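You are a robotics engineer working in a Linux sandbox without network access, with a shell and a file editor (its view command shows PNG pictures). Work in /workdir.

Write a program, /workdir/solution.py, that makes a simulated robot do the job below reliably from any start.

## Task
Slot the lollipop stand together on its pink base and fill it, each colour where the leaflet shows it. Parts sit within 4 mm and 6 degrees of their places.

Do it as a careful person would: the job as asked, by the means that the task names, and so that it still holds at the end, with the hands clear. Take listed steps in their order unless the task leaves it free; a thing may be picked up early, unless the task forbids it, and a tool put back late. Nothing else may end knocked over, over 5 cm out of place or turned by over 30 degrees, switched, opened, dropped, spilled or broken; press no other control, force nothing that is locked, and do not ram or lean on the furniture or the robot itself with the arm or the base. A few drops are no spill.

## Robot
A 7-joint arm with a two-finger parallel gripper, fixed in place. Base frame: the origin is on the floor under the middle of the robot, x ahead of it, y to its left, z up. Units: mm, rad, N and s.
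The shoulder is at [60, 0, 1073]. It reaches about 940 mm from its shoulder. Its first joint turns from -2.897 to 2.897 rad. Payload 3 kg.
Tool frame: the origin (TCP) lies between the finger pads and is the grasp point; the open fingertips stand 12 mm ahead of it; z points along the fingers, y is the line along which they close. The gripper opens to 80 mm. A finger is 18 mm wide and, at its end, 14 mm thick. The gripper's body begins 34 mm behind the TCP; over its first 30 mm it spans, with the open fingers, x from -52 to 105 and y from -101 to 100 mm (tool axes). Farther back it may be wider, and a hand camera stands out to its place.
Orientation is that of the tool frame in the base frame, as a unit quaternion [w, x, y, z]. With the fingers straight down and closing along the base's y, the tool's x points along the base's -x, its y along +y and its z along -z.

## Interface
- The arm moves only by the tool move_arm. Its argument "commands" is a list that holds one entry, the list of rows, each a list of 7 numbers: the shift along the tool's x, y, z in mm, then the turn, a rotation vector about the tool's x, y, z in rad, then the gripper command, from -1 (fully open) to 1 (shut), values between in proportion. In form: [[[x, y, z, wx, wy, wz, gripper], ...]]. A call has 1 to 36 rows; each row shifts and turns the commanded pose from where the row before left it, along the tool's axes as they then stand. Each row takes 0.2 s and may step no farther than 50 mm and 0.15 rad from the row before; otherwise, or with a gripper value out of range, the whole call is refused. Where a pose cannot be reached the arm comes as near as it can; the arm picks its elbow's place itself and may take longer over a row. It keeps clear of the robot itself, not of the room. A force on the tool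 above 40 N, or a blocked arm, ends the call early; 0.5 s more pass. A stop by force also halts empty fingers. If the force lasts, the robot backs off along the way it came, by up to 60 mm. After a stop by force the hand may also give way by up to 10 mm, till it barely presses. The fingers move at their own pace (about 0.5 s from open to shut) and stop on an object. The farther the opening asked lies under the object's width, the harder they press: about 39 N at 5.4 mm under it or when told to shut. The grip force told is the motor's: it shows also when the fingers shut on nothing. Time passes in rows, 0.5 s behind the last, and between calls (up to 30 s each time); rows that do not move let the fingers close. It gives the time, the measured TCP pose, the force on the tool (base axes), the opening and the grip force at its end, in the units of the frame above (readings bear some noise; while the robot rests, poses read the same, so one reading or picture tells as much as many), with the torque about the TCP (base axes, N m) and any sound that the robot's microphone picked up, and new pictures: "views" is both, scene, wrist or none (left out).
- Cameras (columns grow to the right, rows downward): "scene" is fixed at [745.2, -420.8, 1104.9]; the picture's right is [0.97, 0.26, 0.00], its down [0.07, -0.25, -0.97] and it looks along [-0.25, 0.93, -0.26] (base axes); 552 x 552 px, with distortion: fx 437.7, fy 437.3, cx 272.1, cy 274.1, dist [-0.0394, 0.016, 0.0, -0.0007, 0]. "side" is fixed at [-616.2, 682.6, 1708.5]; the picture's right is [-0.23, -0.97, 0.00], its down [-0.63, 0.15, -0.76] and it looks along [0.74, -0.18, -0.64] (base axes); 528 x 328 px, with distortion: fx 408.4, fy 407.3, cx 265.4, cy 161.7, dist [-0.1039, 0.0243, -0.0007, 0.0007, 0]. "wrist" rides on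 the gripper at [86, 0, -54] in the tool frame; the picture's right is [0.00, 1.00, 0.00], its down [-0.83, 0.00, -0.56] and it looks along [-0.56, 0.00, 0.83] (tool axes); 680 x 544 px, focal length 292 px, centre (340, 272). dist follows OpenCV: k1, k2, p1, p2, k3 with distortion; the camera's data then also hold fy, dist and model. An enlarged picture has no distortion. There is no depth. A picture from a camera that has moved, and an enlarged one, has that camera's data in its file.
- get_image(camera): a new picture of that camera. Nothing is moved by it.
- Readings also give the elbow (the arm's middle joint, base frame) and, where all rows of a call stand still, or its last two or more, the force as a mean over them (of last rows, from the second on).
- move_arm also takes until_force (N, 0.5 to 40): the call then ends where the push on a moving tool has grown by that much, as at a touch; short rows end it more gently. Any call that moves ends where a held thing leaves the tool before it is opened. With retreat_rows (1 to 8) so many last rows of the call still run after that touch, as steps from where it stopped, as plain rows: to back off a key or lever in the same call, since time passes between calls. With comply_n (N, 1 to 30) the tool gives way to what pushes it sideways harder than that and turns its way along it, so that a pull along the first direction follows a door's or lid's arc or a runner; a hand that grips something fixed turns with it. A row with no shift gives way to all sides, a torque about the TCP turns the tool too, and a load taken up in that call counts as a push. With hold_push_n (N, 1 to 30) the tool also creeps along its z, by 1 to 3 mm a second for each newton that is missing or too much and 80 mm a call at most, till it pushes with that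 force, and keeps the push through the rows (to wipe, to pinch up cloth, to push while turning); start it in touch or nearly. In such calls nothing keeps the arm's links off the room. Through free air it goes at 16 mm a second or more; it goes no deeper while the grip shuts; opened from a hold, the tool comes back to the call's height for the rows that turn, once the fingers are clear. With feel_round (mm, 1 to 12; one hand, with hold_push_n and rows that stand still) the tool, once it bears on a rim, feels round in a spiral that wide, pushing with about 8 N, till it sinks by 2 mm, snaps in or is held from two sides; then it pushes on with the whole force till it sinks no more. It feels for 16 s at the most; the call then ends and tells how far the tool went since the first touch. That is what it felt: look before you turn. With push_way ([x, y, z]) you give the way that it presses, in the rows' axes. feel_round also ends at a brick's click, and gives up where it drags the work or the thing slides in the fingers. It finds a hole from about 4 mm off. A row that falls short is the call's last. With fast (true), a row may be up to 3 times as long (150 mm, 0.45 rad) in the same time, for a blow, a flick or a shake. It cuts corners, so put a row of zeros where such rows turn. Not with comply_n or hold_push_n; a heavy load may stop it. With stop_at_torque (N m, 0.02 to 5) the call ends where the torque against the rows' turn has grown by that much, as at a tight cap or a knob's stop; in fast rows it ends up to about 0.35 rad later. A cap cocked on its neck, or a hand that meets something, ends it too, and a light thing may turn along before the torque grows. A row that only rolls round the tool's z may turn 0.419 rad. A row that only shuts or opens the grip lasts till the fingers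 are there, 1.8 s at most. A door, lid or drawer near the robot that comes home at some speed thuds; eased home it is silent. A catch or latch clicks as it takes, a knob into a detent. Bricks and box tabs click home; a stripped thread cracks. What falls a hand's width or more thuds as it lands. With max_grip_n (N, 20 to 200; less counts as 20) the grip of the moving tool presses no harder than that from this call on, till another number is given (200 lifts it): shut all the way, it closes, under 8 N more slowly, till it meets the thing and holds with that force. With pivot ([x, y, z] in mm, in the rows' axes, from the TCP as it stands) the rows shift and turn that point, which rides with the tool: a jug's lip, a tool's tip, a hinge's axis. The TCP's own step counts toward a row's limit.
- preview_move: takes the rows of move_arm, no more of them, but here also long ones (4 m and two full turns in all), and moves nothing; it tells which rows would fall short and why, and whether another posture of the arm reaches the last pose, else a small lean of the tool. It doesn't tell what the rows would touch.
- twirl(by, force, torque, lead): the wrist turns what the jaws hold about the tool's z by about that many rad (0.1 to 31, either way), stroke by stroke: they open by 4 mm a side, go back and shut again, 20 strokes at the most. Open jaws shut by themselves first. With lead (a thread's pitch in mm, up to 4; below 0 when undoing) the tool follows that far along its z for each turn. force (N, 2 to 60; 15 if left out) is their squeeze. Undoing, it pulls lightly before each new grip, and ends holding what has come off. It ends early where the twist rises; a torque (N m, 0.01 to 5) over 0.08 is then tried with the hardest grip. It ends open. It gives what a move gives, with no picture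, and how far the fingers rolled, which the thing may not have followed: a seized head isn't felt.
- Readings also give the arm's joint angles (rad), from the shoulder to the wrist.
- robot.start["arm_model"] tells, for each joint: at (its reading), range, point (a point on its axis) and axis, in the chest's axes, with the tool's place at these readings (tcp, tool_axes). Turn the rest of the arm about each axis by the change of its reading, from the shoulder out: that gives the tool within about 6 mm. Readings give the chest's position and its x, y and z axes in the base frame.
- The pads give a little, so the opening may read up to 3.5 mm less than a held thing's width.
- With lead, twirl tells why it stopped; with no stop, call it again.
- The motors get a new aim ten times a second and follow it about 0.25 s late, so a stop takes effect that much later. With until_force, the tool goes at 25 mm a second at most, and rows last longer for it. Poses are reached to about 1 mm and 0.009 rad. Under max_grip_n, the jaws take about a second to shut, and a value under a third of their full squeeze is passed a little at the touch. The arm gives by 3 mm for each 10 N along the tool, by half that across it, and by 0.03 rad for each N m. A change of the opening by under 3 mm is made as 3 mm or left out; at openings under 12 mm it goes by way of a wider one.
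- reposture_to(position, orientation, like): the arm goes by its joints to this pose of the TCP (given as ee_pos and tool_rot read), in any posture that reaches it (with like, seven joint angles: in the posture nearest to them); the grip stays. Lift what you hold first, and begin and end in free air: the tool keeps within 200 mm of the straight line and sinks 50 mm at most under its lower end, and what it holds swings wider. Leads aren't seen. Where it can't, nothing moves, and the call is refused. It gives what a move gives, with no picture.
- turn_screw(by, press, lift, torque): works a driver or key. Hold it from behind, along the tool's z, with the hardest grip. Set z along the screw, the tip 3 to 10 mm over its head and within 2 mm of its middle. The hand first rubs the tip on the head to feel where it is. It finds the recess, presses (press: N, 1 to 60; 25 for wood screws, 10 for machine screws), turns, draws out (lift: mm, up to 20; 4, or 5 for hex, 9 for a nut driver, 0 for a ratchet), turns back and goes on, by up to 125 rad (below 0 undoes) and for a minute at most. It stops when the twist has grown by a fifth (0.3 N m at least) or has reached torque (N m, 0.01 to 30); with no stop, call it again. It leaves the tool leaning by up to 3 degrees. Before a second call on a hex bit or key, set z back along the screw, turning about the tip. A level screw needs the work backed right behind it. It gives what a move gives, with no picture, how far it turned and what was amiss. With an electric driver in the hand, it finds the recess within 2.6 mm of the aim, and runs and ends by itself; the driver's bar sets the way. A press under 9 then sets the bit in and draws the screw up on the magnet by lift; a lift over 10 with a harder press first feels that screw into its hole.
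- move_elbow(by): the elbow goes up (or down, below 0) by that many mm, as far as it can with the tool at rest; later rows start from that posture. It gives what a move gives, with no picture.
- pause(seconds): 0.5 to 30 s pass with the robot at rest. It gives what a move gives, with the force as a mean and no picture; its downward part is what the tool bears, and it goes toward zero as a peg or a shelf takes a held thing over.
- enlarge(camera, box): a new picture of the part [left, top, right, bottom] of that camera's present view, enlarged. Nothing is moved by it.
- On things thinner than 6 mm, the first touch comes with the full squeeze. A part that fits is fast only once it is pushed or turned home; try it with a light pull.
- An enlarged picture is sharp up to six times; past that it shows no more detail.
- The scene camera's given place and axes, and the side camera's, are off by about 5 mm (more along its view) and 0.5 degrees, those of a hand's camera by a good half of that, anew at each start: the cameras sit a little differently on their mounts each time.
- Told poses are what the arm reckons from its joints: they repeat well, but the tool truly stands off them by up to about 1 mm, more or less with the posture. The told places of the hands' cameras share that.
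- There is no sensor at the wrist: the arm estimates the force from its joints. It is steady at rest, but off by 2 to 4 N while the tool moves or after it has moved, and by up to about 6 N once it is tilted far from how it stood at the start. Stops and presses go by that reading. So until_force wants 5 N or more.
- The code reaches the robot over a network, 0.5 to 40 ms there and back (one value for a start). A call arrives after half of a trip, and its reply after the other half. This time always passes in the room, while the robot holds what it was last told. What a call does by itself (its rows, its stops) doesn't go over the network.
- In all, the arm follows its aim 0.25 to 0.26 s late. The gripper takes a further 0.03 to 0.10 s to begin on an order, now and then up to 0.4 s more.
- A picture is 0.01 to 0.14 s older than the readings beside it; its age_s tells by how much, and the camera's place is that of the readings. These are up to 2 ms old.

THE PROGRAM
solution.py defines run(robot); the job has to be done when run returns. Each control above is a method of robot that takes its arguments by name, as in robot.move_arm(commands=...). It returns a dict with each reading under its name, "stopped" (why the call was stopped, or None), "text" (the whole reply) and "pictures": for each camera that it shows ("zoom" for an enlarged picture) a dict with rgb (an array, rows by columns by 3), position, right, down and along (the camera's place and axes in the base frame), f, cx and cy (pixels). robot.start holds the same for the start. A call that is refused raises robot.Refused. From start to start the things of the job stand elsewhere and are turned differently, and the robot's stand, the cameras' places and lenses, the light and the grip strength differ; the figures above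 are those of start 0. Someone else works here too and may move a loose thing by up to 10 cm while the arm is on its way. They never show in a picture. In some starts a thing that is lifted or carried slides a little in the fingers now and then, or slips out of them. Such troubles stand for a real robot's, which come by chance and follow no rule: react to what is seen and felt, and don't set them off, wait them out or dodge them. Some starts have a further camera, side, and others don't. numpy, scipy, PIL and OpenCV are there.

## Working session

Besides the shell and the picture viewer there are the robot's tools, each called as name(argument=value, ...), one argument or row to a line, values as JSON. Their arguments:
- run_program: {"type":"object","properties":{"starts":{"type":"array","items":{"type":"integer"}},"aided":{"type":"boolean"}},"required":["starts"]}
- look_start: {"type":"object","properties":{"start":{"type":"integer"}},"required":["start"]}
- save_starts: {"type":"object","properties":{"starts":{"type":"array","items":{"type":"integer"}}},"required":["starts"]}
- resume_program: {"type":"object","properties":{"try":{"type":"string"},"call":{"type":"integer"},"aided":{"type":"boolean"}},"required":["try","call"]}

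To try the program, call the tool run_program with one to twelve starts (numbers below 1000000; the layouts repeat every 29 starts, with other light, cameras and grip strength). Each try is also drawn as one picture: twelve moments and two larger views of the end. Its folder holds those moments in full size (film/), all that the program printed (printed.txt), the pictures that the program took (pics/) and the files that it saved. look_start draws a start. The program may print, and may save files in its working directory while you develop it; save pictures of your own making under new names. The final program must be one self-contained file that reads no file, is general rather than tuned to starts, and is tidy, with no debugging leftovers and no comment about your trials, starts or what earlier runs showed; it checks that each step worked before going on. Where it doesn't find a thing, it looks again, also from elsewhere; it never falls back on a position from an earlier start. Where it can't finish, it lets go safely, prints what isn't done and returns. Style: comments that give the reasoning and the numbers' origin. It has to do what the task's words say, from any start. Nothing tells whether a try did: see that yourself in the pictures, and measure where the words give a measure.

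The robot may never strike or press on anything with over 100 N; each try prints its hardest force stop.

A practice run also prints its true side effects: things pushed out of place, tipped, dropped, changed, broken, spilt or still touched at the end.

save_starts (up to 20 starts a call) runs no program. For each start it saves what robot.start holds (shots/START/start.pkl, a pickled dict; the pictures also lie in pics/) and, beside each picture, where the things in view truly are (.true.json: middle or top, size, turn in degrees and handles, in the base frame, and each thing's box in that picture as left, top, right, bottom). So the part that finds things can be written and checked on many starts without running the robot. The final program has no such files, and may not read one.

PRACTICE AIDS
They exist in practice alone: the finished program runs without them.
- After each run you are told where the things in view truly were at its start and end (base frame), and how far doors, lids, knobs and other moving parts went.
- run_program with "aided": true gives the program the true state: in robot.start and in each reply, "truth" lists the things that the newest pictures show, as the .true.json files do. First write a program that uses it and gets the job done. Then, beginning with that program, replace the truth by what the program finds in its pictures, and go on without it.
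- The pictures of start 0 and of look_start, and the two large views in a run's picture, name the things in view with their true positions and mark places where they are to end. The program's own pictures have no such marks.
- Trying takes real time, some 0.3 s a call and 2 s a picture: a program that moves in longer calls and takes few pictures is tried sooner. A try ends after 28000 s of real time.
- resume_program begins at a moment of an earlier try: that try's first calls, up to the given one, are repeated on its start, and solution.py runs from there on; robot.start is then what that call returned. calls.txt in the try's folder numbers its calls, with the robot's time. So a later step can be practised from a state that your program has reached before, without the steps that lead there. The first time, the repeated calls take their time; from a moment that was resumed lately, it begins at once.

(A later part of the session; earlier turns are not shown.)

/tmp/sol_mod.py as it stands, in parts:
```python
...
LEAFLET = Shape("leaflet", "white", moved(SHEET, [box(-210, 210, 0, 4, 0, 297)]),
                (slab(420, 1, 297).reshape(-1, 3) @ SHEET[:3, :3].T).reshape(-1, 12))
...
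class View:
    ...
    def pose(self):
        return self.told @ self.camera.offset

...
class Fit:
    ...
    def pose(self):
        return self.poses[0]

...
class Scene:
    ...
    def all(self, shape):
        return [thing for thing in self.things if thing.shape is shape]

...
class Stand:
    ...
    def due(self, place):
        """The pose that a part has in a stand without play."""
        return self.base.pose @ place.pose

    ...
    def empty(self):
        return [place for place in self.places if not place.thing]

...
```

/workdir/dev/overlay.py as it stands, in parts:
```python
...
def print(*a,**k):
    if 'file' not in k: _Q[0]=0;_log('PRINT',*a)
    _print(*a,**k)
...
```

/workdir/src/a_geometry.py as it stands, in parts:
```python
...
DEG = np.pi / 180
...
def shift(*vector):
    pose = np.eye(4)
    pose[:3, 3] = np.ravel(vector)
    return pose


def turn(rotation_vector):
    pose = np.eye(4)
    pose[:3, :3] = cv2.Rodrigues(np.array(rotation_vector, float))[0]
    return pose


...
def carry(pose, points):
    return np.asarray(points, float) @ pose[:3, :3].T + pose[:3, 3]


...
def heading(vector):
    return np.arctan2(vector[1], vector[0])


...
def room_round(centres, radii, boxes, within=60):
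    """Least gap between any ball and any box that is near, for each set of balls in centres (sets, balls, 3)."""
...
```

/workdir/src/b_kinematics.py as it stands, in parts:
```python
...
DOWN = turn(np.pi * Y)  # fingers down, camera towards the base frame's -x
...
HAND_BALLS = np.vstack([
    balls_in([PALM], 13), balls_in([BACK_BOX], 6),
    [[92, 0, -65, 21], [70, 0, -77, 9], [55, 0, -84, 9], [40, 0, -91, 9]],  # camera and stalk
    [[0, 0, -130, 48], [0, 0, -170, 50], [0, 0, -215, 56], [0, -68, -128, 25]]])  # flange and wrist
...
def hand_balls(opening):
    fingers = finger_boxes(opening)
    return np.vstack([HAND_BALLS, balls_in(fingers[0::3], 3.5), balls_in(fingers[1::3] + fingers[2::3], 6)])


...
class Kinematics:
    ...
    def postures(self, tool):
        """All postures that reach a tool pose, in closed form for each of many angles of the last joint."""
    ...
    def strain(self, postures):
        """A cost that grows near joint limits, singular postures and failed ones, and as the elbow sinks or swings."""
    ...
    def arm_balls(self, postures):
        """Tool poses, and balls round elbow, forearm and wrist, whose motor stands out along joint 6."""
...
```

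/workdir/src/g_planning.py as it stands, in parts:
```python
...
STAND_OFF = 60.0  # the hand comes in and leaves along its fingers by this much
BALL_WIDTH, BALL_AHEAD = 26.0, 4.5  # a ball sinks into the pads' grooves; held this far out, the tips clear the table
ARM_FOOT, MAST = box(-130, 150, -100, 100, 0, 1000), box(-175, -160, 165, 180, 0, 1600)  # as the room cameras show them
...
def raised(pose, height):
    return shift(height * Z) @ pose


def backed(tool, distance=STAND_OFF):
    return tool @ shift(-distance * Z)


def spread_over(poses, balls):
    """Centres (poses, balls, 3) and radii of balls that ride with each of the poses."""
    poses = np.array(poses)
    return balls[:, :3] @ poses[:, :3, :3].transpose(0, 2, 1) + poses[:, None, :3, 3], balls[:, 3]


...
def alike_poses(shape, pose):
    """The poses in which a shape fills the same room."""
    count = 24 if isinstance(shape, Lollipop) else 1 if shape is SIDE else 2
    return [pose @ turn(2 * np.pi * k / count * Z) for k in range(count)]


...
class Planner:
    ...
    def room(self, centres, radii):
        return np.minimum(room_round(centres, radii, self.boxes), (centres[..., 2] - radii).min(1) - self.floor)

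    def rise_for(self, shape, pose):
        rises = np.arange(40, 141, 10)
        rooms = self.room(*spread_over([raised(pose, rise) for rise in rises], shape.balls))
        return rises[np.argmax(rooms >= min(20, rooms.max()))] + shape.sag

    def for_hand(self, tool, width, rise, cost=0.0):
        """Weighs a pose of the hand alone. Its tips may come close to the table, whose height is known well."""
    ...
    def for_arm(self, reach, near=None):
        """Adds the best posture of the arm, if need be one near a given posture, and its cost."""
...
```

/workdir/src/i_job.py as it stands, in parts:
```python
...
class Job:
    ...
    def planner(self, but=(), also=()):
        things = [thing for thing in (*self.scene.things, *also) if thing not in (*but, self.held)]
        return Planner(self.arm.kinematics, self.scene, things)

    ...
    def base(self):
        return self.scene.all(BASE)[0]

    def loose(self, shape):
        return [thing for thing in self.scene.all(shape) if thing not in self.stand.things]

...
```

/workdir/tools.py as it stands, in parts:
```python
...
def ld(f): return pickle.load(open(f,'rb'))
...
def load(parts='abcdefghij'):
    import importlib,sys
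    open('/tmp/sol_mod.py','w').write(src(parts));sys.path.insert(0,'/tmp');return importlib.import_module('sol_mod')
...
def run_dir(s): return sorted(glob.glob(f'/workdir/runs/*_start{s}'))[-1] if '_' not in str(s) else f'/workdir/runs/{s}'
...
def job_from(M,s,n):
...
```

```bash
cd /workdir && cat dev/overlay.py; cat tools.py; cat summ.sh; ls dev; ls runs/032_start28 | head -20
```

```text
# ======== DEV OVERLAY ========
import pickle,time,traceback
np.set_printoptions(precision=1,suppress=True,linewidth=220)
_L=open('log.txt','w');_J=[None];_N=[0];_TR=[[]];_T=[0];_C=[0]
def _log(*a): print('%5.0f c%-3d'%(_T[0],_C[0]),*a,file=_L,flush=True)
def _wrap(cls,name,before=None,after=None):
    f=getattr(cls,name)
    def g(self,*a,**k):
        if before: before(self,*a,**k)
        r=f(self,*a,**k)
        if after: after(self,r,*a,**k)
        return r
    setattr(cls,name,g)
class _Rob:
    def __init__(s,r): s.r=r;s.start=r.start;s.Refused=r.Refused
    def __getattr__(s,n):
        def g(**k):
            _C[0]+=1
            try: r=getattr(s.r,n)(**k)
            except s.Refused as e: _log('REFUSED',n,e);raise
            _T[0]=r.get('time_s',_T[0])
            if r.get('truth') and r.get('pictures'): _TR[0]=r['truth']
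            ex={a:b for a,b in r.items() if a not in('stopped','text','time_s','ee_pos','tool_rot','force','ft_torque','opening','grip_force','joint angles','elbow','chest position','chest axes','pictures','truth','age_s') and 'mean' not in a and 'joints allow' not in a and a not in('taken','stops so far') and not a.startswith('stopped') and 'times; it' not in a}
            if r.get('stopped') or ex: _log('   !',n,(r.get('stopped') or '').replace('the force on the tool changed by as much as was asked','TOUCH').split('; the commanded')[0][:150],ex,r.get('force'),r.get('opening'))
            return r
        return g
_CEN={'base':[0,0,12],'side':[0,0,87.5],'rail':[0,0,11],'card':[0,0,46],'panel holder':[0,0,13],'drilled block':[0,0,14],'leaflet':[0,96,133]}
def _err(t):
    c=carry(t.pose,_CEN.get(t.shape.name,[0,0,-31.8]))
    e=[(c-x['centre'],x['tilt']) for x in _TR[0] if t.shape.name in x['name']]
    return min(e,key=lambda v:norm(v[0])) if e else ''
def _saw(self,v,pic):
    j=_J[0];_N[0]+=1;v.n=_N[0]
    pickle.dump(dict(pic={k:x for k,x in pic.items() if k!='rgb'},png=cv2.imencode('.png',pic['rgb'])[1],tool=self.tool,opening=self.opening,posture=self.posture,gains=self.camera.gains,offset=self.camera.offset,
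      things=[(t.shape.name,t.pose,t is j.held) for t in j.scene.things],h=j.scene.table_height,outline=j.scene.table_outline,truth=_TR[0]),open('v%03d.pkl'%v.n,'wb'))
_wrap(Arm,'view_of',after=_saw)
_ft=fit_things;_Q=[0]
def fit_things(things,views,*a,**k):
    f=_ft(things,views,*a,**k)
    if not _Q[0]: _log('    fit',things[0].shape.name[:6],len(things),'v',[v.n for v in views],'sup %.2f col %.2f n %d'%(f.support,f.colour,f.samples),'d',Thing(things[0].shape,f.pose).middle-things[0].middle,turn_of(f.pose@inv(things[0].pose))/DEG,'err',*_err(Thing(things[0].shape,f.pose)))
    return f
def _q(v):
    def g(*a,**k): _Q[0]=v
    return g
def _fm(s,r,v): _Q[0]=0;_log('found',len(s.things),'missing',s.missing(),'cpu %.0f'%time.process_time())
_wrap(Scene,'find_missing',_q(1),_fm)
_wrap(Job,'survey',after=lambda s,r:_log('gains',s.arm.camera.gains*10,'cam',s.arm.camera.offset[:3,3],'table %.1f'%s.scene.table_height,[p.name[0] for p in s.stand.places[5:]]))
_wrap(Job,'take',lambda s,t,p:_log('TAKE',t.shape.name,t.pose[:3,3],'cost %.1f gap %d rise %d'%(p.cost,p.gap,p.rise),'z',p.tool[:3,2]*10,'cpu %.0f'%time.process_time()))
_wrap(Job,'seat',lambda s,p:_log('SEAT',p.name))
_wrap(Job,'release',lambda s,*a:_log('RELEASE',s.arm.force))
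_wrap(Job,'lay_elsewhere',lambda s,t,*a:_log('LAY',t.shape.name),lambda s,r,*a:_log('laid',r))
_wrap(Job,'straighten',lambda s,p:_log('STRAIGHTEN',p.name))
_wrap(Job,'look_again',lambda s,*a:_log('LOOK AGAIN'))
_wrap(Job,'hover',after=lambda s,g,p,h:_log('  hover',h,*(s.misfit(s.goal_of(p))@s.base.pose[:3,:3]),'F',s.arm.force))
_wrap(Job,'lower',after=lambda s,r,p,*a:_log('  lower',*(s.misfit(s.goal_of(p))@s.base.pose[:3,:3]),'F',s.arm.force@s.base.pose[:3,:3]))
def _sf(s,f,views,sc):
    _log('    stand v',[v.n for v in views],'share %.2f n %d'%(_LF[0].share,_LF[0].samples),'d',(s.base.pose-s.rest)[:3,3]@s.rest[:3,:3],*[f"{p.name[0]}{(p.thing.middle-Thing(p.shape,s.due(p)).middle)@s.rest[:3,:3]}t{(_err(p.thing) or '??')[1]}" for p in s.places[:4] if p.thing])
_LF=[None];_wrap(Fit,'__init__',after=lambda s,*a:_LF.__setitem__(0,s))
_wrap(Stand,'fit',after=_sf)
_wrap(Arm,'reposture',lambda s,q:np.abs(s.posture-q).max()>.7 and _log('   repost',(s.posture-q)*10,q*10))
_H=[None]
def _fh0(s,v,**k): _Q[0]=1;_H[0]=(s.hold,time.process_time());_FL.clear()
def _fh1(s,r,v,**k):
    _Q[0]=0;f=next((f for f in _FL if f.pose is s.held.pose),_FL[0])
    if not r: _log('    HELD NOT SEEN')
    _log('    held',s.held.shape.name[:6],'v',_N[0],'sup %.2f first %.2f/%d'%(f.support,_FL[0].support,len(_FL)),'slid',(s.hold@inv(_H[0][0]))[:3,3],turn_of(s.hold@inv(_H[0][0]))/DEG,'err',*_err(s.held),'op',s.arm.opening)
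_FL=[];_wrap(Fit,'__init__',after=lambda s,*a:_FL.append(s))
_wrap(Job,'fit_held',_fh0,_fh1)
_wrap(Stand,'sits',after=lambda s,r,p,*a:r or _log('  NOT SITTING',p.name))
_wrap(Job,'inspect',lambda s:_log('INSPECT'))
_print=print
def print(*a,**k):
    if 'file' not in k: _Q[0]=0;_log('PRINT',*a)
    _print(*a,**k)
_wrap(Job,'__init__',after=lambda s,*a:_J.__setitem__(0,s))
_run=run
def run(robot):
    try: _run(_Rob(robot))
    except Exception as e: _log(traceback.format_exc());print('CRASH',repr(e)[:200])
    finally:
        _log('END',[(t['name'].split()[0][:3],t['tilt']) for t in _TR[0] if t.get('centre',[0,0,0])[2]>790 and any(k in t['name'] for k in('lolli','rail','side','header'))])
        print('t',_T[0],'calls',_C[0],'pics',_N[0],'cpu %.0f'%time.process_time())
import pickle,json,glob,numpy as np
def truth(s):
    th={}
    for f in sorted(glob.glob(f'/workdir/shots/{s}/pics/*.true.json')):
        for t in json.load(open(f))['things']:
            th[(t['name'],tuple(t.get('centre',t.get('top',[]))))]=t
    return [t for k,t in sorted(th.items())]
def start(s):
    return pickle.load(open(f'/workdir/shots/{s}/start.pkl','rb'))
def montage(files,out,cols=3,scale=1.0):
    import cv2
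    ims=[cv2.imread(f) if isinstance(f,str) else f for f in files]
    ims=[cv2.resize(i,None,fx=scale,fy=scale,interpolation=cv2.INTER_AREA if scale<1 else cv2.INTER_CUBIC) if scale!=1 else i for i in ims]
    h=max(i.shape[0] for i in ims);w=max(i.shape[1] for i in ims)
    cols=min(cols,len(ims))
    W=np.zeros((h*((len(ims)+cols-1)//cols),w*cols,3),np.uint8)
    for k,i in enumerate(ims): W[(k//cols)*h:(k//cols)*h+i.shape[0],(k%cols)*w:(k%cols)*w+i.shape[1]]=i
    cv2.imwrite(out,W)
def proj(P,X):
    d=np.asarray(X,float)-P['position'];z=d@P['along']
    return np.stack([P['cx']+P['f']*(d@P['right'])/z,P['cy']+P['f']*(d@P['down'])/z],-1)
def rectify(P,o,a,b,ra,rb,k,grid=10):
    import cv2
    A,B=np.meshgrid(np.arange(ra[0],ra[1],1/k),np.arange(rb[1],rb[0],-1/k))
    uv=(proj(P,o+A[...,None]*a+B[...,None]*b)-.5).astype(np.float32)
    im=cv2.remap(P['rgb'][...,::-1].copy(),uv[...,0],uv[...,1],cv2.INTER_CUBIC)
    if grid:
        ov=im.copy()
        for x in range(int(np.ceil(ra[0]/grid))*grid,int(ra[1]),grid):
            u=int(round((x-ra[0])*k));cv2.line(ov,(u,0),(u,im.shape[0]),(255,0,0),1)
            if x%(2*grid)==0:
                for t in(im,ov):cv2.putText(t,str(x),(u-8,10),0,.35,(0,255,255),1)
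        for y in range(int(np.ceil(rb[0]/grid))*grid,int(rb[1]),grid):
            v=int(round((rb[1]-y)*k));cv2.line(ov,(0,v),(im.shape[1],v),(255,0,0),1)
            if y%(2*grid)==0:
                for t in(im,ov):cv2.putText(t,str(y),(0,v+3),0,.35,(0,255,255),1)
        im=cv2.addWeighted(im,.75,ov,.25,0)
    return im
def ld(f): return pickle.load(open(f,'rb'))
def src(parts='abcde'):
    return ''.join(open(f).read() for f in sorted(glob.glob('/workdir/src/*.py')) if f.split('/')[-1][0] in parts)
def load(parts='abcdefghij'):
    import importlib,sys
    open('/tmp/sol_mod.py','w').write(src(parts));sys.path.insert(0,'/tmp');return importlib.import_module('sol_mod')
def overlay(M,view,things,scale=1):
    import cv2
    im=cv2.resize(np.ascontiguousarray(view.raw[...,::-1]),None,fx=scale,fy=scale,interpolation=cv2.INTER_CUBIC)
    for t in things:
        s=M.Sighting(view,t.shape,t.pose,M.boxes_of(things,[t]))
        for p,o in zip(s.pixels,s.on_outline): cv2.circle(im,tuple(np.int32(((p+.5)*scale-.5)*16)),14,(0,0,0) if o else (255,0,255),-1,cv2.LINE_AA,4)
    return im
def run_dir(s): return sorted(glob.glob(f'/workdir/runs/*_start{s}'))[-1] if '_' not in str(s) else f'/workdir/runs/{s}'
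def logged(M,s,n):
    import cv2
    D=ld(f'{run_dir(s)}/v{n:03d}.pkl');cam=M.Camera();cam.gains,cam.offset=D['gains'],D['offset']
    v=M.View(dict(D['pic'],rgb=cv2.imdecode(D['png'],1)),cam,M.moved(D['tool'],[M.PALM]+M.finger_boxes(D['opening'])))
    sh={x.name:x for x in [M.BASE,M.SIDE,M.RAIL,M.CARD,M.HOLDER,M.BLOCK,M.LEAFLET,*M.LOLLIPOPS.values()]}
    th=[M.Thing(sh[a],p) for a,p,h in D['things']];D['held']=next((t for t,x in zip(th,D['things']) if x[2]),None)
    return v,th,D
def job_from(M,s,n):
    v,th,D=logged(M,s,n)
    class R: start=globals()['start'](0);Refused=Exception
    j=M.Job(R);j.scene.things=th;j.scene.table_height=D['h'];j.scene.table_outline=D['outline']
    j.arm.posture=D['posture'];j.arm.tool=j.arm.aim=D['tool'];j.arm.camera=v.camera;j.arm.opening=D['opening']
    j.stand=M.Stand(j.base,(['green','red','yellow'],['red','yellow','green']))
    for p in j.stand.places:
        for t in j.scene.all(p.shape):
            if M.norm(t.middle-M.Thing(p.shape,j.stand.due(p)).middle)<10 and t is not D['held']: p.thing=t
    if D['held']: j.held=D['held'];j.hold=M.inv(D['tool'])@j.held.pose
    return j,v,D
#!/bin/sh
# summary of a run number
for d in /workdir/runs/$1_start*; do echo "== $(basename $d) lays $(grep -c ' LAY ' $d/log.txt) straight $(grep -c STRAIGHTEN $d/log.txt) extra-lowers $(grep -E ' hover -?[12]' $d/log.txt | wc -l) surveys $(grep -c ' found ' $d/log.txt) $(grep ' END' $d/log.txt | sed "s/.*END//;s/[(',]//g;s/)/,/g")"; done
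cal5.npy
calib0.py
ex_base.py
kin.py
overlay.py
t_colour.py
t_held.py
t_plan.py
t_shift.py
t_survey.py
truthscene.py
calls.txt
film
film.png
log.txt
pics
printed.txt
solution.py
v001.pkl
v002.pkl
v003.pkl
v004.pkl
v005.pkl
v006.pkl
v007.pkl
v008.pkl
v009.pkl
v010.pkl
v011.pkl
v012.pkl
v013.pkl
```

```bash
cd /workdir && grep -n -v -E "^\s*(move|fit|hover|look)" runs/032_start28/log.txt | cut -c1-200 | head -5; wc -l runs/032_start28/log.txt; grep -n -i -E "retry|lay|again" runs/032_start28/log.txt | cut -c1-220 | head -60
```

```text
1:   37 c28  found 15 missing [] cpu 26
2:   37 c28  gains [10.  10.1 10.4] cam [-1.8 -0.4  1.3] table 739.6 ['g', 'r', 'y', 'r', 'y', 'g']
3:   37 c28  LAY red lollipop
4:   37 c28  TAKE red lollipop [469.8 246.  754. ] cost 4.0 gap 40 rise 50 z [  0.   0. -10.] cpu 31
5:   73 c32      fit red lo 1 v [11] sup 0.77 col 0.85 n 56 d [-0.2  1.5 -1. ] [ 0.1 -0.2  0. ] err [0.8 0.3 0.1] 81
640 runs/032_start28/log.txt
3:   37 c28  LAY red lollipop
14:   98 c50  LAY green lollipop
20:  137 c57  PRINT Trying again: the green lollipop is not where it was
21:  137 c57  LOOK AGAIN
38:  161 c73  LAY green lollipop
234:  689 c441 LAY green lollipop
248:  777 c475 LAY green lollipop
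254:  816 c482 PRINT Trying again: the green lollipop is not where it was
255:  816 c482 LOOK AGAIN
262:  836 c495 LAY green lollipop
270:  891 c512 PRINT Trying again: the green lollipop has slipped out
271:  891 c512 LOOK AGAIN
277:  912 c527 LAY green lollipop
291:  973 c552 LAY green lollipop
304: 1026 c573 LAY green lollipop
319: 1079 c594 LAY green lollipop
334: 1132 c615 LAY green lollipop
347: 1184 c636 LAY green lollipop
362: 1237 c657 LAY green lollipop
375: 1289 c678 LAY green lollipop
388: 1341 c699 LAY green lollipop
401: 1393 c720 LAY green lollipop
416: 1446 c741 LAY green lollipop
431: 1498 c762 LAY green lollipop
444: 1551 c783 LAY green lollipop
457: 1603 c804 LAY green lollipop
472: 1655 c825 LAY green lollipop
487: 1709 c847 LAY green lollipop
500: 1761 c868 LAY green lollipop
515: 1813 c889 LAY green lollipop
530: 1865 c910 LAY green lollipop
545: 1918 c931 LAY green lollipop
558: 1970 c952 LAY green lollipop
571: 2022 c973 LAY green lollipop
584: 2075 c994 LAY green lollipop
599: 2127 c1015 LAY green lollipop
612: 2180 c1036 LAY green lollipop
625: 2232 c1057 LAY green lollipop
```

```bash
cd /workdir && sed -n '1,60p;200,320p' runs/032_start28/log.txt | grep -E "TAKE|LAY|SEAT|PRINT|laid|found" | cut -c1-200; cat dev/truthscene.py | head -50
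```

```text
   37 c28  found 15 missing [] cpu 26
   37 c28  LAY red lollipop
   37 c28  TAKE red lollipop [469.8 246.  754. ] cost 4.0 gap 40 rise 50 z [  0.   0. -10.] cpu 31
   98 c50  laid True
   98 c50  LAY green lollipop
   98 c50  TAKE green lollipop [538.7 246.6 754. ] cost 3.1 gap 40 rise 60 z [  0.  -0. -10.] cpu 63
  137 c57  PRINT Trying again: the green lollipop is not where it was
  161 c73  found 15 missing [] cpu 67
  161 c73  LAY green lollipop
  161 c73  TAKE green lollipop [531.8 258.7 753.4] cost 2.2 gap 40 rise 60 z [-0.9  1.9 -9.8] cpu 108
  219 c94  laid True
  219 c94  TAKE side [324.2 742.1 744.8] cost 1.2 gap 47 rise 60 z [  0.  -0. -10.] cpu 109
  236 c106 SEAT left side
  618 c379 SEAT red lollipop in the front rail
  642 c401 TAKE yellow lollipop [518.2 381.7 753.8] cost 2.3 gap 40 rise 50 z [ 5.1  3.  -8.1] cpu 138
  664 c418 SEAT yellow lollipop in the front rail
  689 c441 LAY green lollipop
  689 c441 TAKE green lollipop [381.7 458.4 752.9] cost 2.7 gap 40 rise 50 z [ 2.1 -0.1 -9.8] cpu 179
  777 c475 laid True
  777 c475 LAY green lollipop
  777 c475 TAKE green lollipop [354.7 421.5 751.4] cost 1.0 gap 40 rise 50 z [ -0.   0. -10.] cpu 223
  816 c482 PRINT Trying again: the green lollipop is not where it was
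  836 c495 found 15 missing [] cpu 226
  836 c495 LAY green lollipop
  836 c495 TAKE green lollipop [358.9 409.3 753.8] cost 1.0 gap 40 rise 50 z [  0.  -0. -10.] cpu 261
  891 c512 PRINT Trying again: the green lollipop has slipped out
  912 c527 found 15 missing [] cpu 263
  912 c527 LAY green lollipop
  912 c527 TAKE green lollipop [373.3 286.7 753.7] cost 0.8 gap 40 rise 50 z [ -0.   0. -10.] cpu 296
  973 c552 laid True
  973 c552 LAY green lollipop
  973 c552 TAKE green lollipop [420.8 303.  753.6] cost 0.8 gap 40 rise 50 z [ -0.  -0. -10.] cpu 327
 1026 c573 laid True
 1026 c573 LAY green lollipop
 1026 c573 TAKE green lollipop [419.4 302.6 754.1] cost 0.8 gap 40 rise 50 z [ -0.  -0. -10.] cpu 360
 1079 c594 laid True
 1079 c594 LAY green lollipop
 1079 c594 TAKE green lollipop [419.1 302.1 753.5] cost 0.8 gap 40 rise 50 z [ -0.  -0. -10.] cpu 393
import sys,time;sys.path.insert(0,'/workdir')
from tools import *
def things_of(M,tr):
    from sol_mod import shift,turn,Z,X,DEG,Thing
    out=[]
    for t in tr:
        n=t['name'];c=np.array(t['centre'],float);R=turn(t['yaw']*DEG*Z)
        sh={'drilled block':M.BLOCK,'drilled rail':M.RAIL,'header card':M.CARD,'stand base':M.BASE,'stepped side':M.SIDE,'panel holder':M.HOLDER}.get(n)
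        if sh: out.append(Thing(sh,shift(c)@R@shift(-t['size'][2]/2*Z)))
        elif 'lollipop' in n: out.append(Thing(M.LOLLIPOPS[n.split()[0]],shift(c)@R@turn(t['tilt']*DEG*X)@shift(31.8*Z)))
    return out
def scene_of(M,s):
    from sol_mod import shift,turn,Z,X,DEG,Thing
    sc=M.Scene(740.,np.float32([[[-300,-500]],[[1500,-500]],[[1500,1500]],[[-300,1500]]]));sc.things=things_of(M,truth(s))
    if not sc.all(M.HOLDER): sc.things.append(Thing(M.HOLDER,sc.all(M.CARD)[0].pose@shift(0,44,-6)))
    return sc
```

View /workdir/runs/032_start28/film.png

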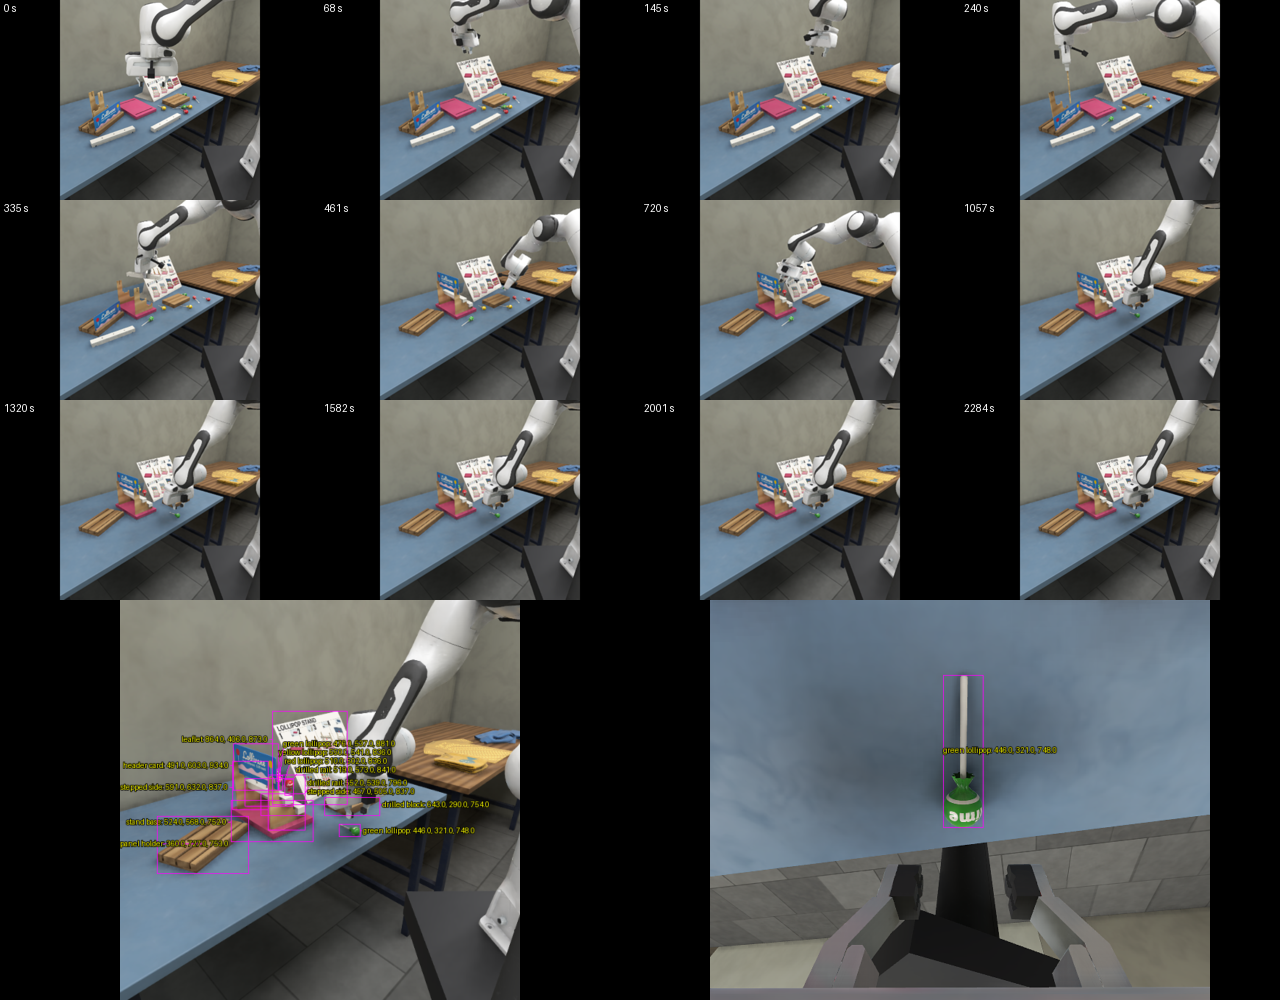

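```bash
cd /workdir && sed -n '228,250p' runs/032_start28/log.txt | cut -c1-170; cat > /tmp/a1.py <<'E'
import sys;sys.path.insert(0,'/workdir')
from tools import *
M=load();from sol_mod import *
np.set_printoptions(precision=2,suppress=True,linewidth=200)
import glob
n=len(glob.glob(run_dir('032_start28')+'/v*.pkl'))
j,v,D=job_from(M,'032_start28',n)
j.held=None
pl=j.stand.empty()[0];print(pl.name,j.stand.due(pl)[:3,3], 'base x',j.base.pose[:3,0],j.base.pose[:3,3])
th=j.loose(pl.shape)[0]
P=j.planner([th])
goal=j.stand.due(pl)
for t in j.scene.things: print(t.shape.name,t.pose[:3,3],t.pose[:3,2])
for slant in (32,38,45,52,57):
  hold=inv(shift(0,0,0)@DOWN@turn(-slant*DEG*Y)@shift(-BALL_AHEAD*Z))
  print('slant',slant,'stick in tool',-hold[:3,2])
  for k,g in enumerate(alike_poses(pl.shape,goal)):
    r=P.for_hand(g@inv(hold),26,P.rise_for(pl.shape,goal))
    if r.cost<1000:
        ps=P.kinematics.postures(r.tool)
        a=P.for_arm(r)
        s=''
        if len(ps):
            b=P.kinematics.arm_balls(ps)[1:]
            s=f'room {P.room(*b).max():.0f} mast {room_round(*b,[MAST],within=110).max():.0f} strain {P.kinematics.strain(ps).min():.1f}'
        print('  ',k,'z',r.tool[:3,2],'hand %.1f'%r.cost,'rise',r.rise,'post',len(ps),'arm %.1f'%a.cost,s)
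E
python3 /tmp/a1.py
```

```text
  682 c436     held yellow v 140 sup 0.73 first 0.79/2 slid [ 0.  -0.4 -0. ] [-0.   0.1  0.1] err [ 0.3 -1.   0.5] 1 op 25.4
  682 c436     stand v [138] share 0.93 n 755 d [-0.1  2.5 -0.2] l[-0.4 -0.2  0. ]t0 r[ 0.2 -0.2  0. ]t0 f[0.2 0.5 0.1]t0 b[0.4 0.6 0.2]t0
  682 c436   lower [ 0.3 -0.9  2.2] F [-0.6  0.2  1.9]
  684 c437 RELEASE [ 0.5 -0.7 -0.6]
  689 c441     stand v [141] share 0.97 n 964 d [-0.3  1.9 -0.2] l[ 0.   0.2 -0. ]t0 r[ 0.1 -0.  -0. ]t0 f[0.3 0.9 0. ]t0 b[0.2 0.6 0.2]t0
  689 c441     fit yellow 1 v [141] sup 0.71 col 0.71 n 63 d [-0.5  0.4  0. ] [-0.7 -1.6  0.1] err [ 0.7 -0.6  0.6] 5
  689 c441 LAY green lollipop
  689 c441 TAKE green lollipop [381.7 458.4 752.9] cost 2.7 gap 40 rise 50 z [ 2.1 -0.1 -9.8] cpu 179
  733 c450     fit green  1 v [142] sup 0.74 col 0.95 n 74 d [-2.2 -3.6 -0.1] [-0.6 -0.4  6.2] err [0.6 0.3 0.1] 81
  733 c450     fit green  1 v [142] sup 0.74 col 0.96 n 74 d [-0.1 -0.2 -0. ] [-0.1 -0.1  0.4] err [0.5 0.2 0.4] 81
  736 c452     fit green  1 v [143] sup 0.82 col 0.87 n 74 d [-0.1  0.2  0.2] [ 0.1  0.1 -0.1] err [0.4 0.4 0.5] 81
  736 c452     fit green  1 v [143] sup 0.82 col 0.87 n 74 d [0.  0.  0.2] [ 0.  0. -0.] err [0.4 0.4 0.5] 81
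  740 c456     HELD NOT SEEN
  740 c456     held green  v 144 sup 0.03 first 0.03/44 slid [ 0.  0. -0.] [-0.  0.  0.] err [4.9 3.1 0.2] 82 op 27.0
  747 c461     held green  v 146 sup 0.56 first 0.14/45 slid [2.  0.2 2.9] [ -0.2 -52.1  10.9] err [ 12.4  20.3 -14.4] 82 op 27.0
  764 c469     HELD NOT SEEN
  764 c469     held green  v 147 sup 0.39 first 0.39/44 slid [ 0. -0. -0.] [-0.  0. -0.] err [ -7.7  -6.  -26. ] 123 op 27.0
  771 c471    ! move_arm stopped in row 22: TOUCH {} [-0.7, 0.7, -0.1] 26.7
  772 c472 RELEASE [-0.6  0.9 -0.8]
  777 c475 laid True
  777 c475 LAY green lollipop
  777 c475 TAKE green lollipop [354.7 421.5 751.4] cost 1.0 gap 40 rise 50 z [ -0.   0. -10.] cpu 223
  815 c481     fit green  1 v [148] sup 0.03 col 0.92 n 74 d [ 2.5  0.6 -0.1] [-0.3 -0.1  1.4] err [-14.5   7.2  -1.6] 81
green lollipop in the front rail [594.01 575.93 866.03] base x [ 0.73  0.69 -0.  ] [524.62 567.78 739.46]
base [524.62 567.78 739.46] [-0.  0.  1.]
leaflet [807.54 326.99 745.21] [0.03 0.05 1.  ]
panel holder [361.42 726.73 738.61] [-0. -0.  1.]
drilled block [644.43 288.75 739.66] [ 0. -0.  1.]
card [490.83 602.39 889.65] [0.01 0.   1.  ]
side [591.51 630.96 749.42] [-0.  0.  1.]
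side [457.78 504.61 749.5 ] [-0.  0.  1.]
rail [520.33 572.64 829.48] [-0.  0.  1.]
rail [553.39 537.77 784.57] [-0.  0.  1.]
red lollipop [508.52 503.63 868.08] [-0.05  0.06  1.  ]
red lollipop [516.05 576.74 913.18] [-0.07  0.07  0.99]
yellow lollipop [549.42 542.08 868.33] [-0.08  0.06  1.  ]
yellow lollipop [557.67 615.22 913.41] [-0.06  0.08  1.  ]
green lollipop [476.14 537.69 912.96] [-0.06  0.06  1.  ]
green lollipop [420.33 302.47 802.62] [-0.82 -0.56  0.15]
slant 32 stick in tool [ 0.53 -0.    0.85]
slant 38 stick in tool [ 0.62 -0.    0.79]
slant 45 stick in tool [ 0.71 -0.    0.71]
slant 52 stick in tool [ 0.79 -0.    0.62]
slant 57 stick in tool [ 0.84 -0.    0.54]
```

```bash
cd /workdir && cat >> /tmp/a1.py <<'E'
print()
for slant in (25,32,45,57,65):
  hold=inv(shift(0,0,0)@DOWN@turn(-slant*DEG*Y)@shift(-BALL_AHEAD*Z))
  res=[]
  for k,g in enumerate(alike_poses(pl.shape,goal)):
    tool=g@inv(hold);rise=P.rise_for(pl.shape,goal)
    way = [backed(tool, distance) for distance in (0, 12, 25, 40, STAND_OFF)]
    way2= [raised(tool, height) for height in np.linspace(0, rise, 5)[1:]]
    rr=[(min(room_round(*spread_over(w,HAND_BALLS),t.boxes).min(),room_round(*spread_over(w,hand_balls(33)),t.boxes).min()),t.shape.name,nm) for t in P.things for nm,w in(('back',way),('up',way2))]
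    res.append((min(rr),k,tool[:3,2],rise,sorted(rr)[1]))
  print(slant)
  for r in sorted(res,key=lambda r:-r[0][0])[:3]: print('  ',r)
for n in (10,141):
  j,v,D=job_from(M,'032_start28',n+1);print(j.scene.all(LEAFLET)[0].pose)
E
python3 /tmp/a1.py | tail -32
```

```text
slant 45 stick in tool [ 0.71 -0.    0.71]
slant 52 stick in tool [ 0.79 -0.    0.62]
slant 57 stick in tool [ 0.84 -0.    0.54]

25
   ((np.float64(7.368825912475586), 'side', 'back'), 10, array([-0.41, -0.1 , -0.91]), np.int64(50), (np.float64(7.566492080688477), 'card', 'up'))
   ((np.float64(4.0596466064453125), 'leaflet', 'back'), 6, array([-0.29,  0.31, -0.91]), np.int64(50), (np.float64(9.973938369750977), 'yellow lollipop', 'back'))
   ((np.float64(3.5008544921875), 'leaflet', 'up'), 9, array([-0.42,  0.01, -0.91]), np.int64(50), (np.float64(4.809552192687988), 'leaflet', 'back'))
32
   ((np.float64(-0.45299530029296875), 'leaflet', 'back'), 10, array([-0.51, -0.12, -0.85]), np.int64(50), (np.float64(4.2308349609375), 'leaflet', 'up'))
   ((np.float64(-2.527700424194336), 'leaflet', 'back'), 4, array([-0.12,  0.51, -0.85]), np.int64(50), (np.float64(0.5457983016967773), 'leaflet', 'up'))
   ((np.float64(-5.355424499511718), 'red lollipop', 'back'), 3, array([ 0.02,  0.53, -0.85]), np.int64(50), (np.float64(-2.128633117675781), 'red lollipop', 'up'))
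45
   ((np.float64(-2.9310617446899414), 'leaflet', 'back'), 3, array([ 0.02,  0.71, -0.71]), np.int64(50), (np.float64(-0.8384681701660153), 'green lollipop', 'back'))
   ((np.float64(-11.165799260139465), 'leaflet', 'back'), 4, array([-0.16,  0.69, -0.71]), np.int64(50), (np.float64(-5.911065578460693), 'leaflet', 'up'))
   ((np.float64(-13.0), 'leaflet', 'back'), 5, array([-0.33,  0.62, -0.71]), np.int64(50), (np.float64(-11.77624785900116), 'leaflet', 'up'))
57
   ((np.float64(-5.636030673980713), 'leaflet', 'back'), 3, array([ 0.02,  0.84, -0.55]), np.int64(50), (np.float64(-5.426150894165039), 'yellow lollipop', 'back'))
   ((np.float64(-13.0), 'leaflet', 'back'), 4, array([-0.19,  0.81, -0.55]), np.int64(50), (np.float64(-8.42889404296875), 'leaflet', 'up'))
   ((np.float64(-13.0), 'leaflet', 'back'), 5, array([-0.4 ,  0.74, -0.55]), np.int64(50), (np.float64(-13.0), 'leaflet', 'up'))
65
   ((np.float64(-8.942430114746093), 'yellow lollipop', 'back'), 3, array([ 0.03,  0.91, -0.42]), np.int64(50), (np.float64(-7.7439188957214355), 'leaflet', 'back'))
   ((np.float64(-13.0), 'leaflet', 'back'), 4, array([-0.21,  0.88, -0.42]), np.int64(50), (np.float64(-11.3634033203125), 'leaflet', 'up'))
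   ((np.float64(-13.0), 'leaflet', 'back'), 5, array([-0.43,  0.8 , -0.42]), np.int64(50), (np.float64(-13.0), 'leaflet', 'up'))
[[  0.81   0.59   0.03 807.54]
 [ -0.59   0.81   0.05 326.99]
 [  0.    -0.05   1.   745.21]
 [  0.     0.     0.     1.  ]]
[[  0.81   0.59   0.03 807.54]
 [ -0.59   0.81   0.05 326.99]
 [  0.    -0.05   1.   745.21]
 [  0.     0.     0.     1.  ]]
```

```bash
cd /workdir && cat > /tmp/a2.py <<'E'
import sys;sys.path.insert(0,'/workdir')
from tools import *
M=load();from sol_mod import *
np.set_printoptions(precision=1,suppress=True,linewidth=200)
import glob,os
for d in sorted(sum([glob.glob(f'/workdir/runs/{r}_start*') for r in sys.argv[1:]],[])):
    tr={}
    for n in range(1,14):
        D=ld(f'{d}/v{n:03d}.pkl')
        for t in D['truth']: tr[t['name']]=t
    D=ld(f'{d}/v030.pkl')
    s=os.path.basename(d)
    for nm,cen in(('leaflet',[0,96,133]),('panel holder',[0,0,13]),('drilled block',[0,0,14])):
        p=[p for a,p,h in D['things'] if a==nm]
        if p and nm in tr:
            p=p[0];t=tr[nm]
            s+=f"  {nm[:5]} {carry(p,cen)-t['centre']} yaw {(heading(p[:3,0])/DEG-t['yaw']+90)%180-90:.1f} tilt {np.arccos(p[2,2])/DEG:.1f}"
        else: s+=f'  {nm} {len(p)} {nm in tr}'
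    print(s)
print(tr['leaflet'])
E
python3 /tmp/a2.py 026 027 032
```

```text
Traceback (most recent call last):
  File "/tmp/a2.py", line 11, in <module>
    D=ld(f'{d}/v030.pkl')
  File "/workdir/tools.py", line 39, in ld
    def ld(f): return pickle.load(open(f,'rb'))
                                  ~~~~^^^^^^^^
FileNotFoundError: [Errno 2] No such file or directory: '/workdir/runs/026_start11/v030.pkl'
```

```bash
cd /workdir && sed -i "s/v030.pkl/v018.pkl/" /tmp/a2.py && python3 /tmp/a2.py 026 027 032 | sed 's/_start/_/;s/yaw/y/g;s/tilt/t/g'
```

```text
Traceback (most recent call last):
  File "/tmp/a2.py", line 11, in <module>
    D=ld(f'{d}/v018.pkl')
  File "/workdir/tools.py", line 39, in ld
    def ld(f): return pickle.load(open(f,'rb'))
                                  ~~~~^^^^^^^^
FileNotFoundError: [Errno 2] No such file or directory: '/workdir/runs/026_start11/v018.pkl'
```

```bash
cd /workdir && sed -i "s/    tr={}/    tr={}\n    if not os.path.exists(d+'\/v018.pkl'): continue/" /tmp/a2.py && python3 /tmp/a2.py 026 027 032 | sed 's/_start/_/;s/yaw/y/g;s/tilt/t/g'
```

```text
026_12  leafl [4.7 2.6 0.8] y -0.8 t 2.2  panel [ 1.1 -0.1 -0. ] y -0.3 t 0.1  drill [ 0.5 -1.  -0.3] y -0.1 t 0.0
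026_15  leafl [ 5.2  6.9 -0.1] y 0.0 t 3.0  panel [1.3 1.4 0. ] y -0.5 t 0.1  drill [1.2 1.3 0.2] y -0.1 t 0.1
026_16  leaflet 0 True  panel [ 0.5 -0.5 -0.4] y -0.2 t 0.2  drill [ 0.3 -0.8 -0.1] y 0.0 t 0.0
026_17  leafl [ 5.5  4.8 -0.5] y 0.3 t 3.1  panel [-0.2  0.4 -0.5] y -0.3 t 0.0  drill [ 1.1  0.7 -0.8] y 0.1 t 0.2
026_19  leafl [ 3.4  6.1 -0.2] y 0.0 t 3.0  panel [-1. -0.  0.] y -0.4 t 0.1  drill [-0.3 -0.3 -0.2] y 0.1 t 0.1
026_20  leafl [4.3 5.  2.2] y -0.0 t 2.4  panel [-1.1 -0.4  2.7] y 0.0 t 0.1  drill [0.1 1.4 2.1] y 0.1 t 0.2
026_6  leaflet 0 False  panel holder 0 False  drilled block 0 True
027_1  leafl [5.8 2.1 0.3] y -0.1 t 2.1  panel [ 3.7 -0.4 -0.8] y 0.1 t 0.1  drill [ 1.6 -0.7 -1. ] y -0.2 t 0.1
027_15  leafl [5.  7.  0.8] y 0.1 t 3.0  panel [1.2 1.4 1. ] y -0.5 t 0.1  drill [1.2 1.3 0.7] y -0.1 t 0.1
027_18  leafl [6.5 1.  1.1] y 0.3 t 2.8  panel [0.1 0.7 0.6] y 0.4 t 0.1  drill [ 0.7  0.5 -0.1] y 0.0 t 0.1
027_2  leafl [4.4 2.9 1.2] y -0.2 t 2.2  panel [ 0.1 -0.5  0.8] y 0.4 t 0.1  drill [ 0.4 -1.2  0.4] y -0.0 t 0.2
027_21  leafl [4.4 2.2 0.5] y -0.1 t 2.5  panel [-0.7 -1.   0.1] y 0.4 t 0.0  drill [-0.2 -2.2  0.6] y -0.0 t 0.1
027_22  leafl [ 5.2  3.8 -0.9] y -0.2 t 2.6  panel [-0.3 -0.1 -0.5] y 0.3 t 0.0  drill [ 0.5 -0.4 -1. ] y 0.0 t 0.1
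027_23  leafl [4.2 4.2 2.1] y -0.1 t 2.2  panel [-1.5  0.1  1.5] y 0.1 t 0.1  drill [-0.3 -0.5  1.1] y 0.3 t 0.0
027_24  leafl [ 2.8  6.1 -1.9] y -0.6 t 2.7  panel [-1.1 -0.  -0.9] y 0.4 t 0.0  drill [ 0.2 -0.  -1.3] y -0.0 t 0.0
027_25  leafl [5.7 2.  2.2] y -0.5 t 2.5  panel [ 2.2 -0.6  1.2] y 0.1 t 0.1  drill [ 1.9 -0.9  0.9] y -0.1 t 0.1
027_26  leafl [ 4.8  4.  -0.1] y -0.5 t 2.9  panel [ 1.1  0.1 -0.7] y -0.4 t 0.1  drill [ 0.1 -0.3 -0.3] y -0.1 t 0.1
027_27  leafl [ 3.4  5.8 -1.6] y -0.5 t 3.1  panel [-0.6 -0.9 -1.4] y -0.4 t 0.1  drill [-0.2 -1.  -1. ] y 0.1 t 0.1
027_6  leafl [ 4.6  4.3 -0.8] y 0.1 t 2.7  panel [ 0.5 -0.2 -0.7] y -0.4 t 0.1  drill [ 0.2 -0.9 -0.7] y -0.1 t 0.1
032_11  leafl [2.7 4.4 0.6] y -0.6 t 2.2  panel [-0.5 -0.1  1. ] y -0.3 t 0.1  drill [-0.3  0.1  0.5] y 0.0 t 0.0
032_16  leaflet 0 False  panel holder 0 False  drilled block 0 False
032_22  leafl [ 5.2  3.7 -0.5] y -0.2 t 2.6  panel [-0.2 -0.2 -0.1] y 0.4 t 0.0  drill [ 0.5 -0.4 -0.8] y 0.0 t 0.2
032_28  leafl [ 3.7  4.7 -0.2] y 0.0 t 3.1  panel [ 1.4 -1.3 -1.4] y 0.0 t 0.1  drill [ 1.4 -1.2 -0.3] y -0.0 t 0.0
032_30  leafl [ 3.7  5.5 -1.1] y 0.1 t 2.7  panel [-0.7  0.2 -0.8] y 0.3 t 0.1  drill [-0.3  0.9 -1.7] y 0.1 t 0.1
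032_35  leafl [4.  6.  0.6] y 0.2 t 3.2  panel [-0.6 -0.1  0.9] y -0.2 t 0.2  drill [0.3 0.1 0.3] y 0.1 t 0.0
032_38  leafl [ 3.9  5.3 -0.2] y 0.2 t 3.1  panel [-0.3 -0.3 -0. ] y 0.3 t 0.0  drill [-0.1 -0.6  0.4] y 0.1 t 0.2
032_41  leafl [ 6.4  2.8 -0. ] y -0.6 t 3.5  panel [ 0.6 -1.1 -0.6] y -0.3 t 0.1  drill [10.3  8.5 -0.4] y -2.1 t 0.1
032_43  leaflet 1 False  panel [0.2 0.9 1.5] y -0.0 t 0.1  drill [ 0.9 -0.3  1.5] y -0.1 t 0.1
032_46  leafl [5.5 2.9 0.5] y 0.2 t 2.0  panel [ 1.   0.6 -0.6] y -0.4 t 0.1  drill [ 1.7 -0.4 -0.6] y -0.0 t 0.1
032_48  leafl [ 4.   5.2 -1.3] y 0.1 t 2.9  panel [-0.4 -0.6 -1. ] y -0.5 t 0.1  drill [ 0.  -0.9 -0.8] y 0.1 t 0.1
032_52  leafl [6.4 3.9 0.9] y -0.0 t 2.9  panel [ 0.4 -0.3  0.2] y -0.0 t 0.1  drill [ 0.7 -0.8 -0.1] y 0.2 t 0.1
{'name': 'leaflet', 'centre': [820.0, 466.0, 873.0], 'size': [420.0, 193.0, 265.0], 'y': -53.0, 't': 0, 'foot_top_z': [740.0, 1005.0]}
```

```bash
cd /workdir && grep -E "TAKE|LAY|SEAT|PRINT|laid|found|NOT|repost" runs/032_start16/log.txt | cut -c1-150 | awk 'NR<=22 || NR>34'; echo; grep -E "TAKE|LAY|PRINT|laid|found|NOT" runs/032_start22/log.txt | cut -c1-150; grep -B3 -A2 "no clear" runs/032_start43/log.txt | cut -c1-170
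```

```text
    6 c5   PRINT Trying again: there is no clear way
   17 c15  PRINT Trying again: there is no clear way
   19 c19  PRINT Trying again: there is no clear way
   22 c23  PRINT Trying again: there is no clear way
  134 c83  found 15 missing [] cpu 27
  177 c95  found 15 missing [] cpu 29
  177 c95  LAY red lollipop
  177 c95  TAKE red lollipop [514.8 382.7 754. ] cost 7.7 gap 40 rise 60 z [ 3.7 -1.8 -9.1] cpu 31
  192 c104     HELD NOT SEEN
  198 c108     HELD NOT SEEN
  211 c114 laid True
  211 c114 LAY yellow lollipop
  211 c114 TAKE yellow lollipop [751.1 188.  754.1] cost 2.2 gap 40 rise 50 z [  0.  -0. -10.] cpu 39
  248 c137 laid True
  248 c137 TAKE side [204.1 714.7 745.4] cost 0.8 gap 47 rise 60 z [  0.   0. -10.] cpu 41
  268 c149 SEAT left side
  307 c175 TAKE side [291.3 742.4 745.6] cost 1.4 gap 47 rise 60 z [  0.   0. -10.] cpu 43
  325 c187 SEAT right side
  339 c198 TAKE rail [306.3 354.4 739.7] cost 0.9 gap 44 rise 45 z [  0.   0. -10.] cpu 45
  355 c210 SEAT front rail
  379 c226 TAKE rail [ 86.5 619.6 739.6] cost 1.6 gap 44 rise 45 z [  0.  -0. -10.] cpu 47
  397 c239 SEAT back rail
  630 c402 TAKE yellow lollipop [646.9 151.8 754. ] cost 1.1 gap 40 rise 60 z [ 0.7  5.8 -8.1] cpu 70
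  651 c416 SEAT yellow lollipop in the back rail
  680 c439 TAKE red lollipop [553.1 173.2 754. ] cost 3.9 gap 40 rise 50 z [-2.5 -3.8 -8.9] cpu 73
  696 c452 SEAT red lollipop in the front rail
  698 c453 PRINT Trying again: the red lollipop has slipped out
  715 c464 found 14 missing ['red lollipop'] cpu 76
  735 c475 found 15 missing [] cpu 84
  735 c475 TAKE red lollipop [434.9 558.4 928.7] cost 3.9 gap 40 rise 100 z [-1.9  6.8 -7.1] cpu 86
  755 c483 PRINT Trying again: the red lollipop is not where it was
  776 c497 found 15 missing [] cpu 89
  776 c497 LAY red lollipop
  776 c497 laid False
  776 c497 LAY red lollipop
  776 c497 laid False
  776 c497 PRINT Not finished: the red lollipop cannot be reached. Not in place: red lollipop in the front rail, yellow lollipop in the front rail, gr
  776 c497 PRINT t 776.1 calls 497 pics 146 cpu 92

   37 c28  found 15 missing [] cpu 25
   37 c28  LAY red lollipop
   37 c28  TAKE red lollipop [762.9 215.4 753.7] cost 2.1 gap 40 rise 60 z [  0.   0. -10.] cpu 32
  104 c54  laid True
  104 c54  LAY yellow lollipop
  104 c54  TAKE yellow lollipop [635.4 301.4 753.6] cost 1.8 gap 40 rise 50 z [ -0.   0. -10.] cpu 36
  148 c83  laid True
  148 c83  LAY green lollipop
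  148 c83  laid False
  148 c83  TAKE side [292.4 637.4 746.4] cost 0.6 gap 47 rise 60 z [ -0.  -0. -10.] cpu 38
  188 c110 TAKE side [378.4 606.5 746.5] cost 0.7 gap 47 rise 60 z [  0.   0. -10.] cpu 39
  226 c137 TAKE rail [338.5 276.3 740.2] cost 0.5 gap 44 rise 45 z [ -0.   0. -10.] cpu 41
  271 c168 TAKE rail [175.9 516.6 740.1] cost 0.6 gap 44 rise 45 z [  0.  -0. -10.] cpu 43
  320 c198 TAKE card [286.7 578.5 746.9] cost 0.5 gap 17 rise 55 z [  0.1   0.1 -10. ] cpu 45
  367 c228 TAKE green lollipop [463.6 134.  753.7] cost 0.5 gap 40 rise 60 z [ 2.6  5.3 -8.1] cpu 48
  412 c265 TAKE red lollipop [706.  -56.5 753.5] cost 0.9 gap 40 rise 50 z [ 5.9  0.  -8.1] cpu 50
  464 c303 TAKE yellow lollipop [690.3 293.4 753.9] cost 1.6 gap 40 rise 50 z [-1.5  5.7 -8.1] cpu 55
  516 c342 TAKE red lollipop [720.3  59.3 753.8] cost 1.2 gap 40 rise 50 z [ 2.8  5.2 -8.1] cpu 60
  568 c382 TAKE yellow lollipop [642.6  50.7 753.6] cost 2.5 gap 40 rise 50 z [-5.7  1.6 -8.1] cpu 65
  612 c420 LAY green lollipop
  612 c420 laid False
  612 c420 PRINT Not finished: the green lollipop cannot be reached. Not in place: green lollipop in the front rail.
  612 c420 PRINT t 612.3 calls 420 pics 136 cpu 68
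  524 c305     fit green  1 v [76] sup 0.74 col 1.00 n 72 d [ 0.  -0.   0.8] [-0.3 -0.2 -0. ] err [-1.3  0.2  3.6] 81
  529 c311     held green  v 79 sup 0.66 first 0.97/2 slid [-0.1  0.1  0.2] [0.  0.2 0. ] err [-0.6  0.2  3.1] 81 op 25.2
  529 c311 SEAT green lollipop in the back rail
  529 c311 PRINT Trying again: there is no clear way
  547 c321     held green  v 82 sup 0.80 first 0.93/2 slid [-0.2 -0.5 -0.2] [ 0.  -0.2 -0. ] err [-0.4 -1.6  3.2] 81 op 25.2
  553 c323    ! move_arm stopped in row 23: TOUCH {} [1.8, -0.6, 2.2] 25.2
```

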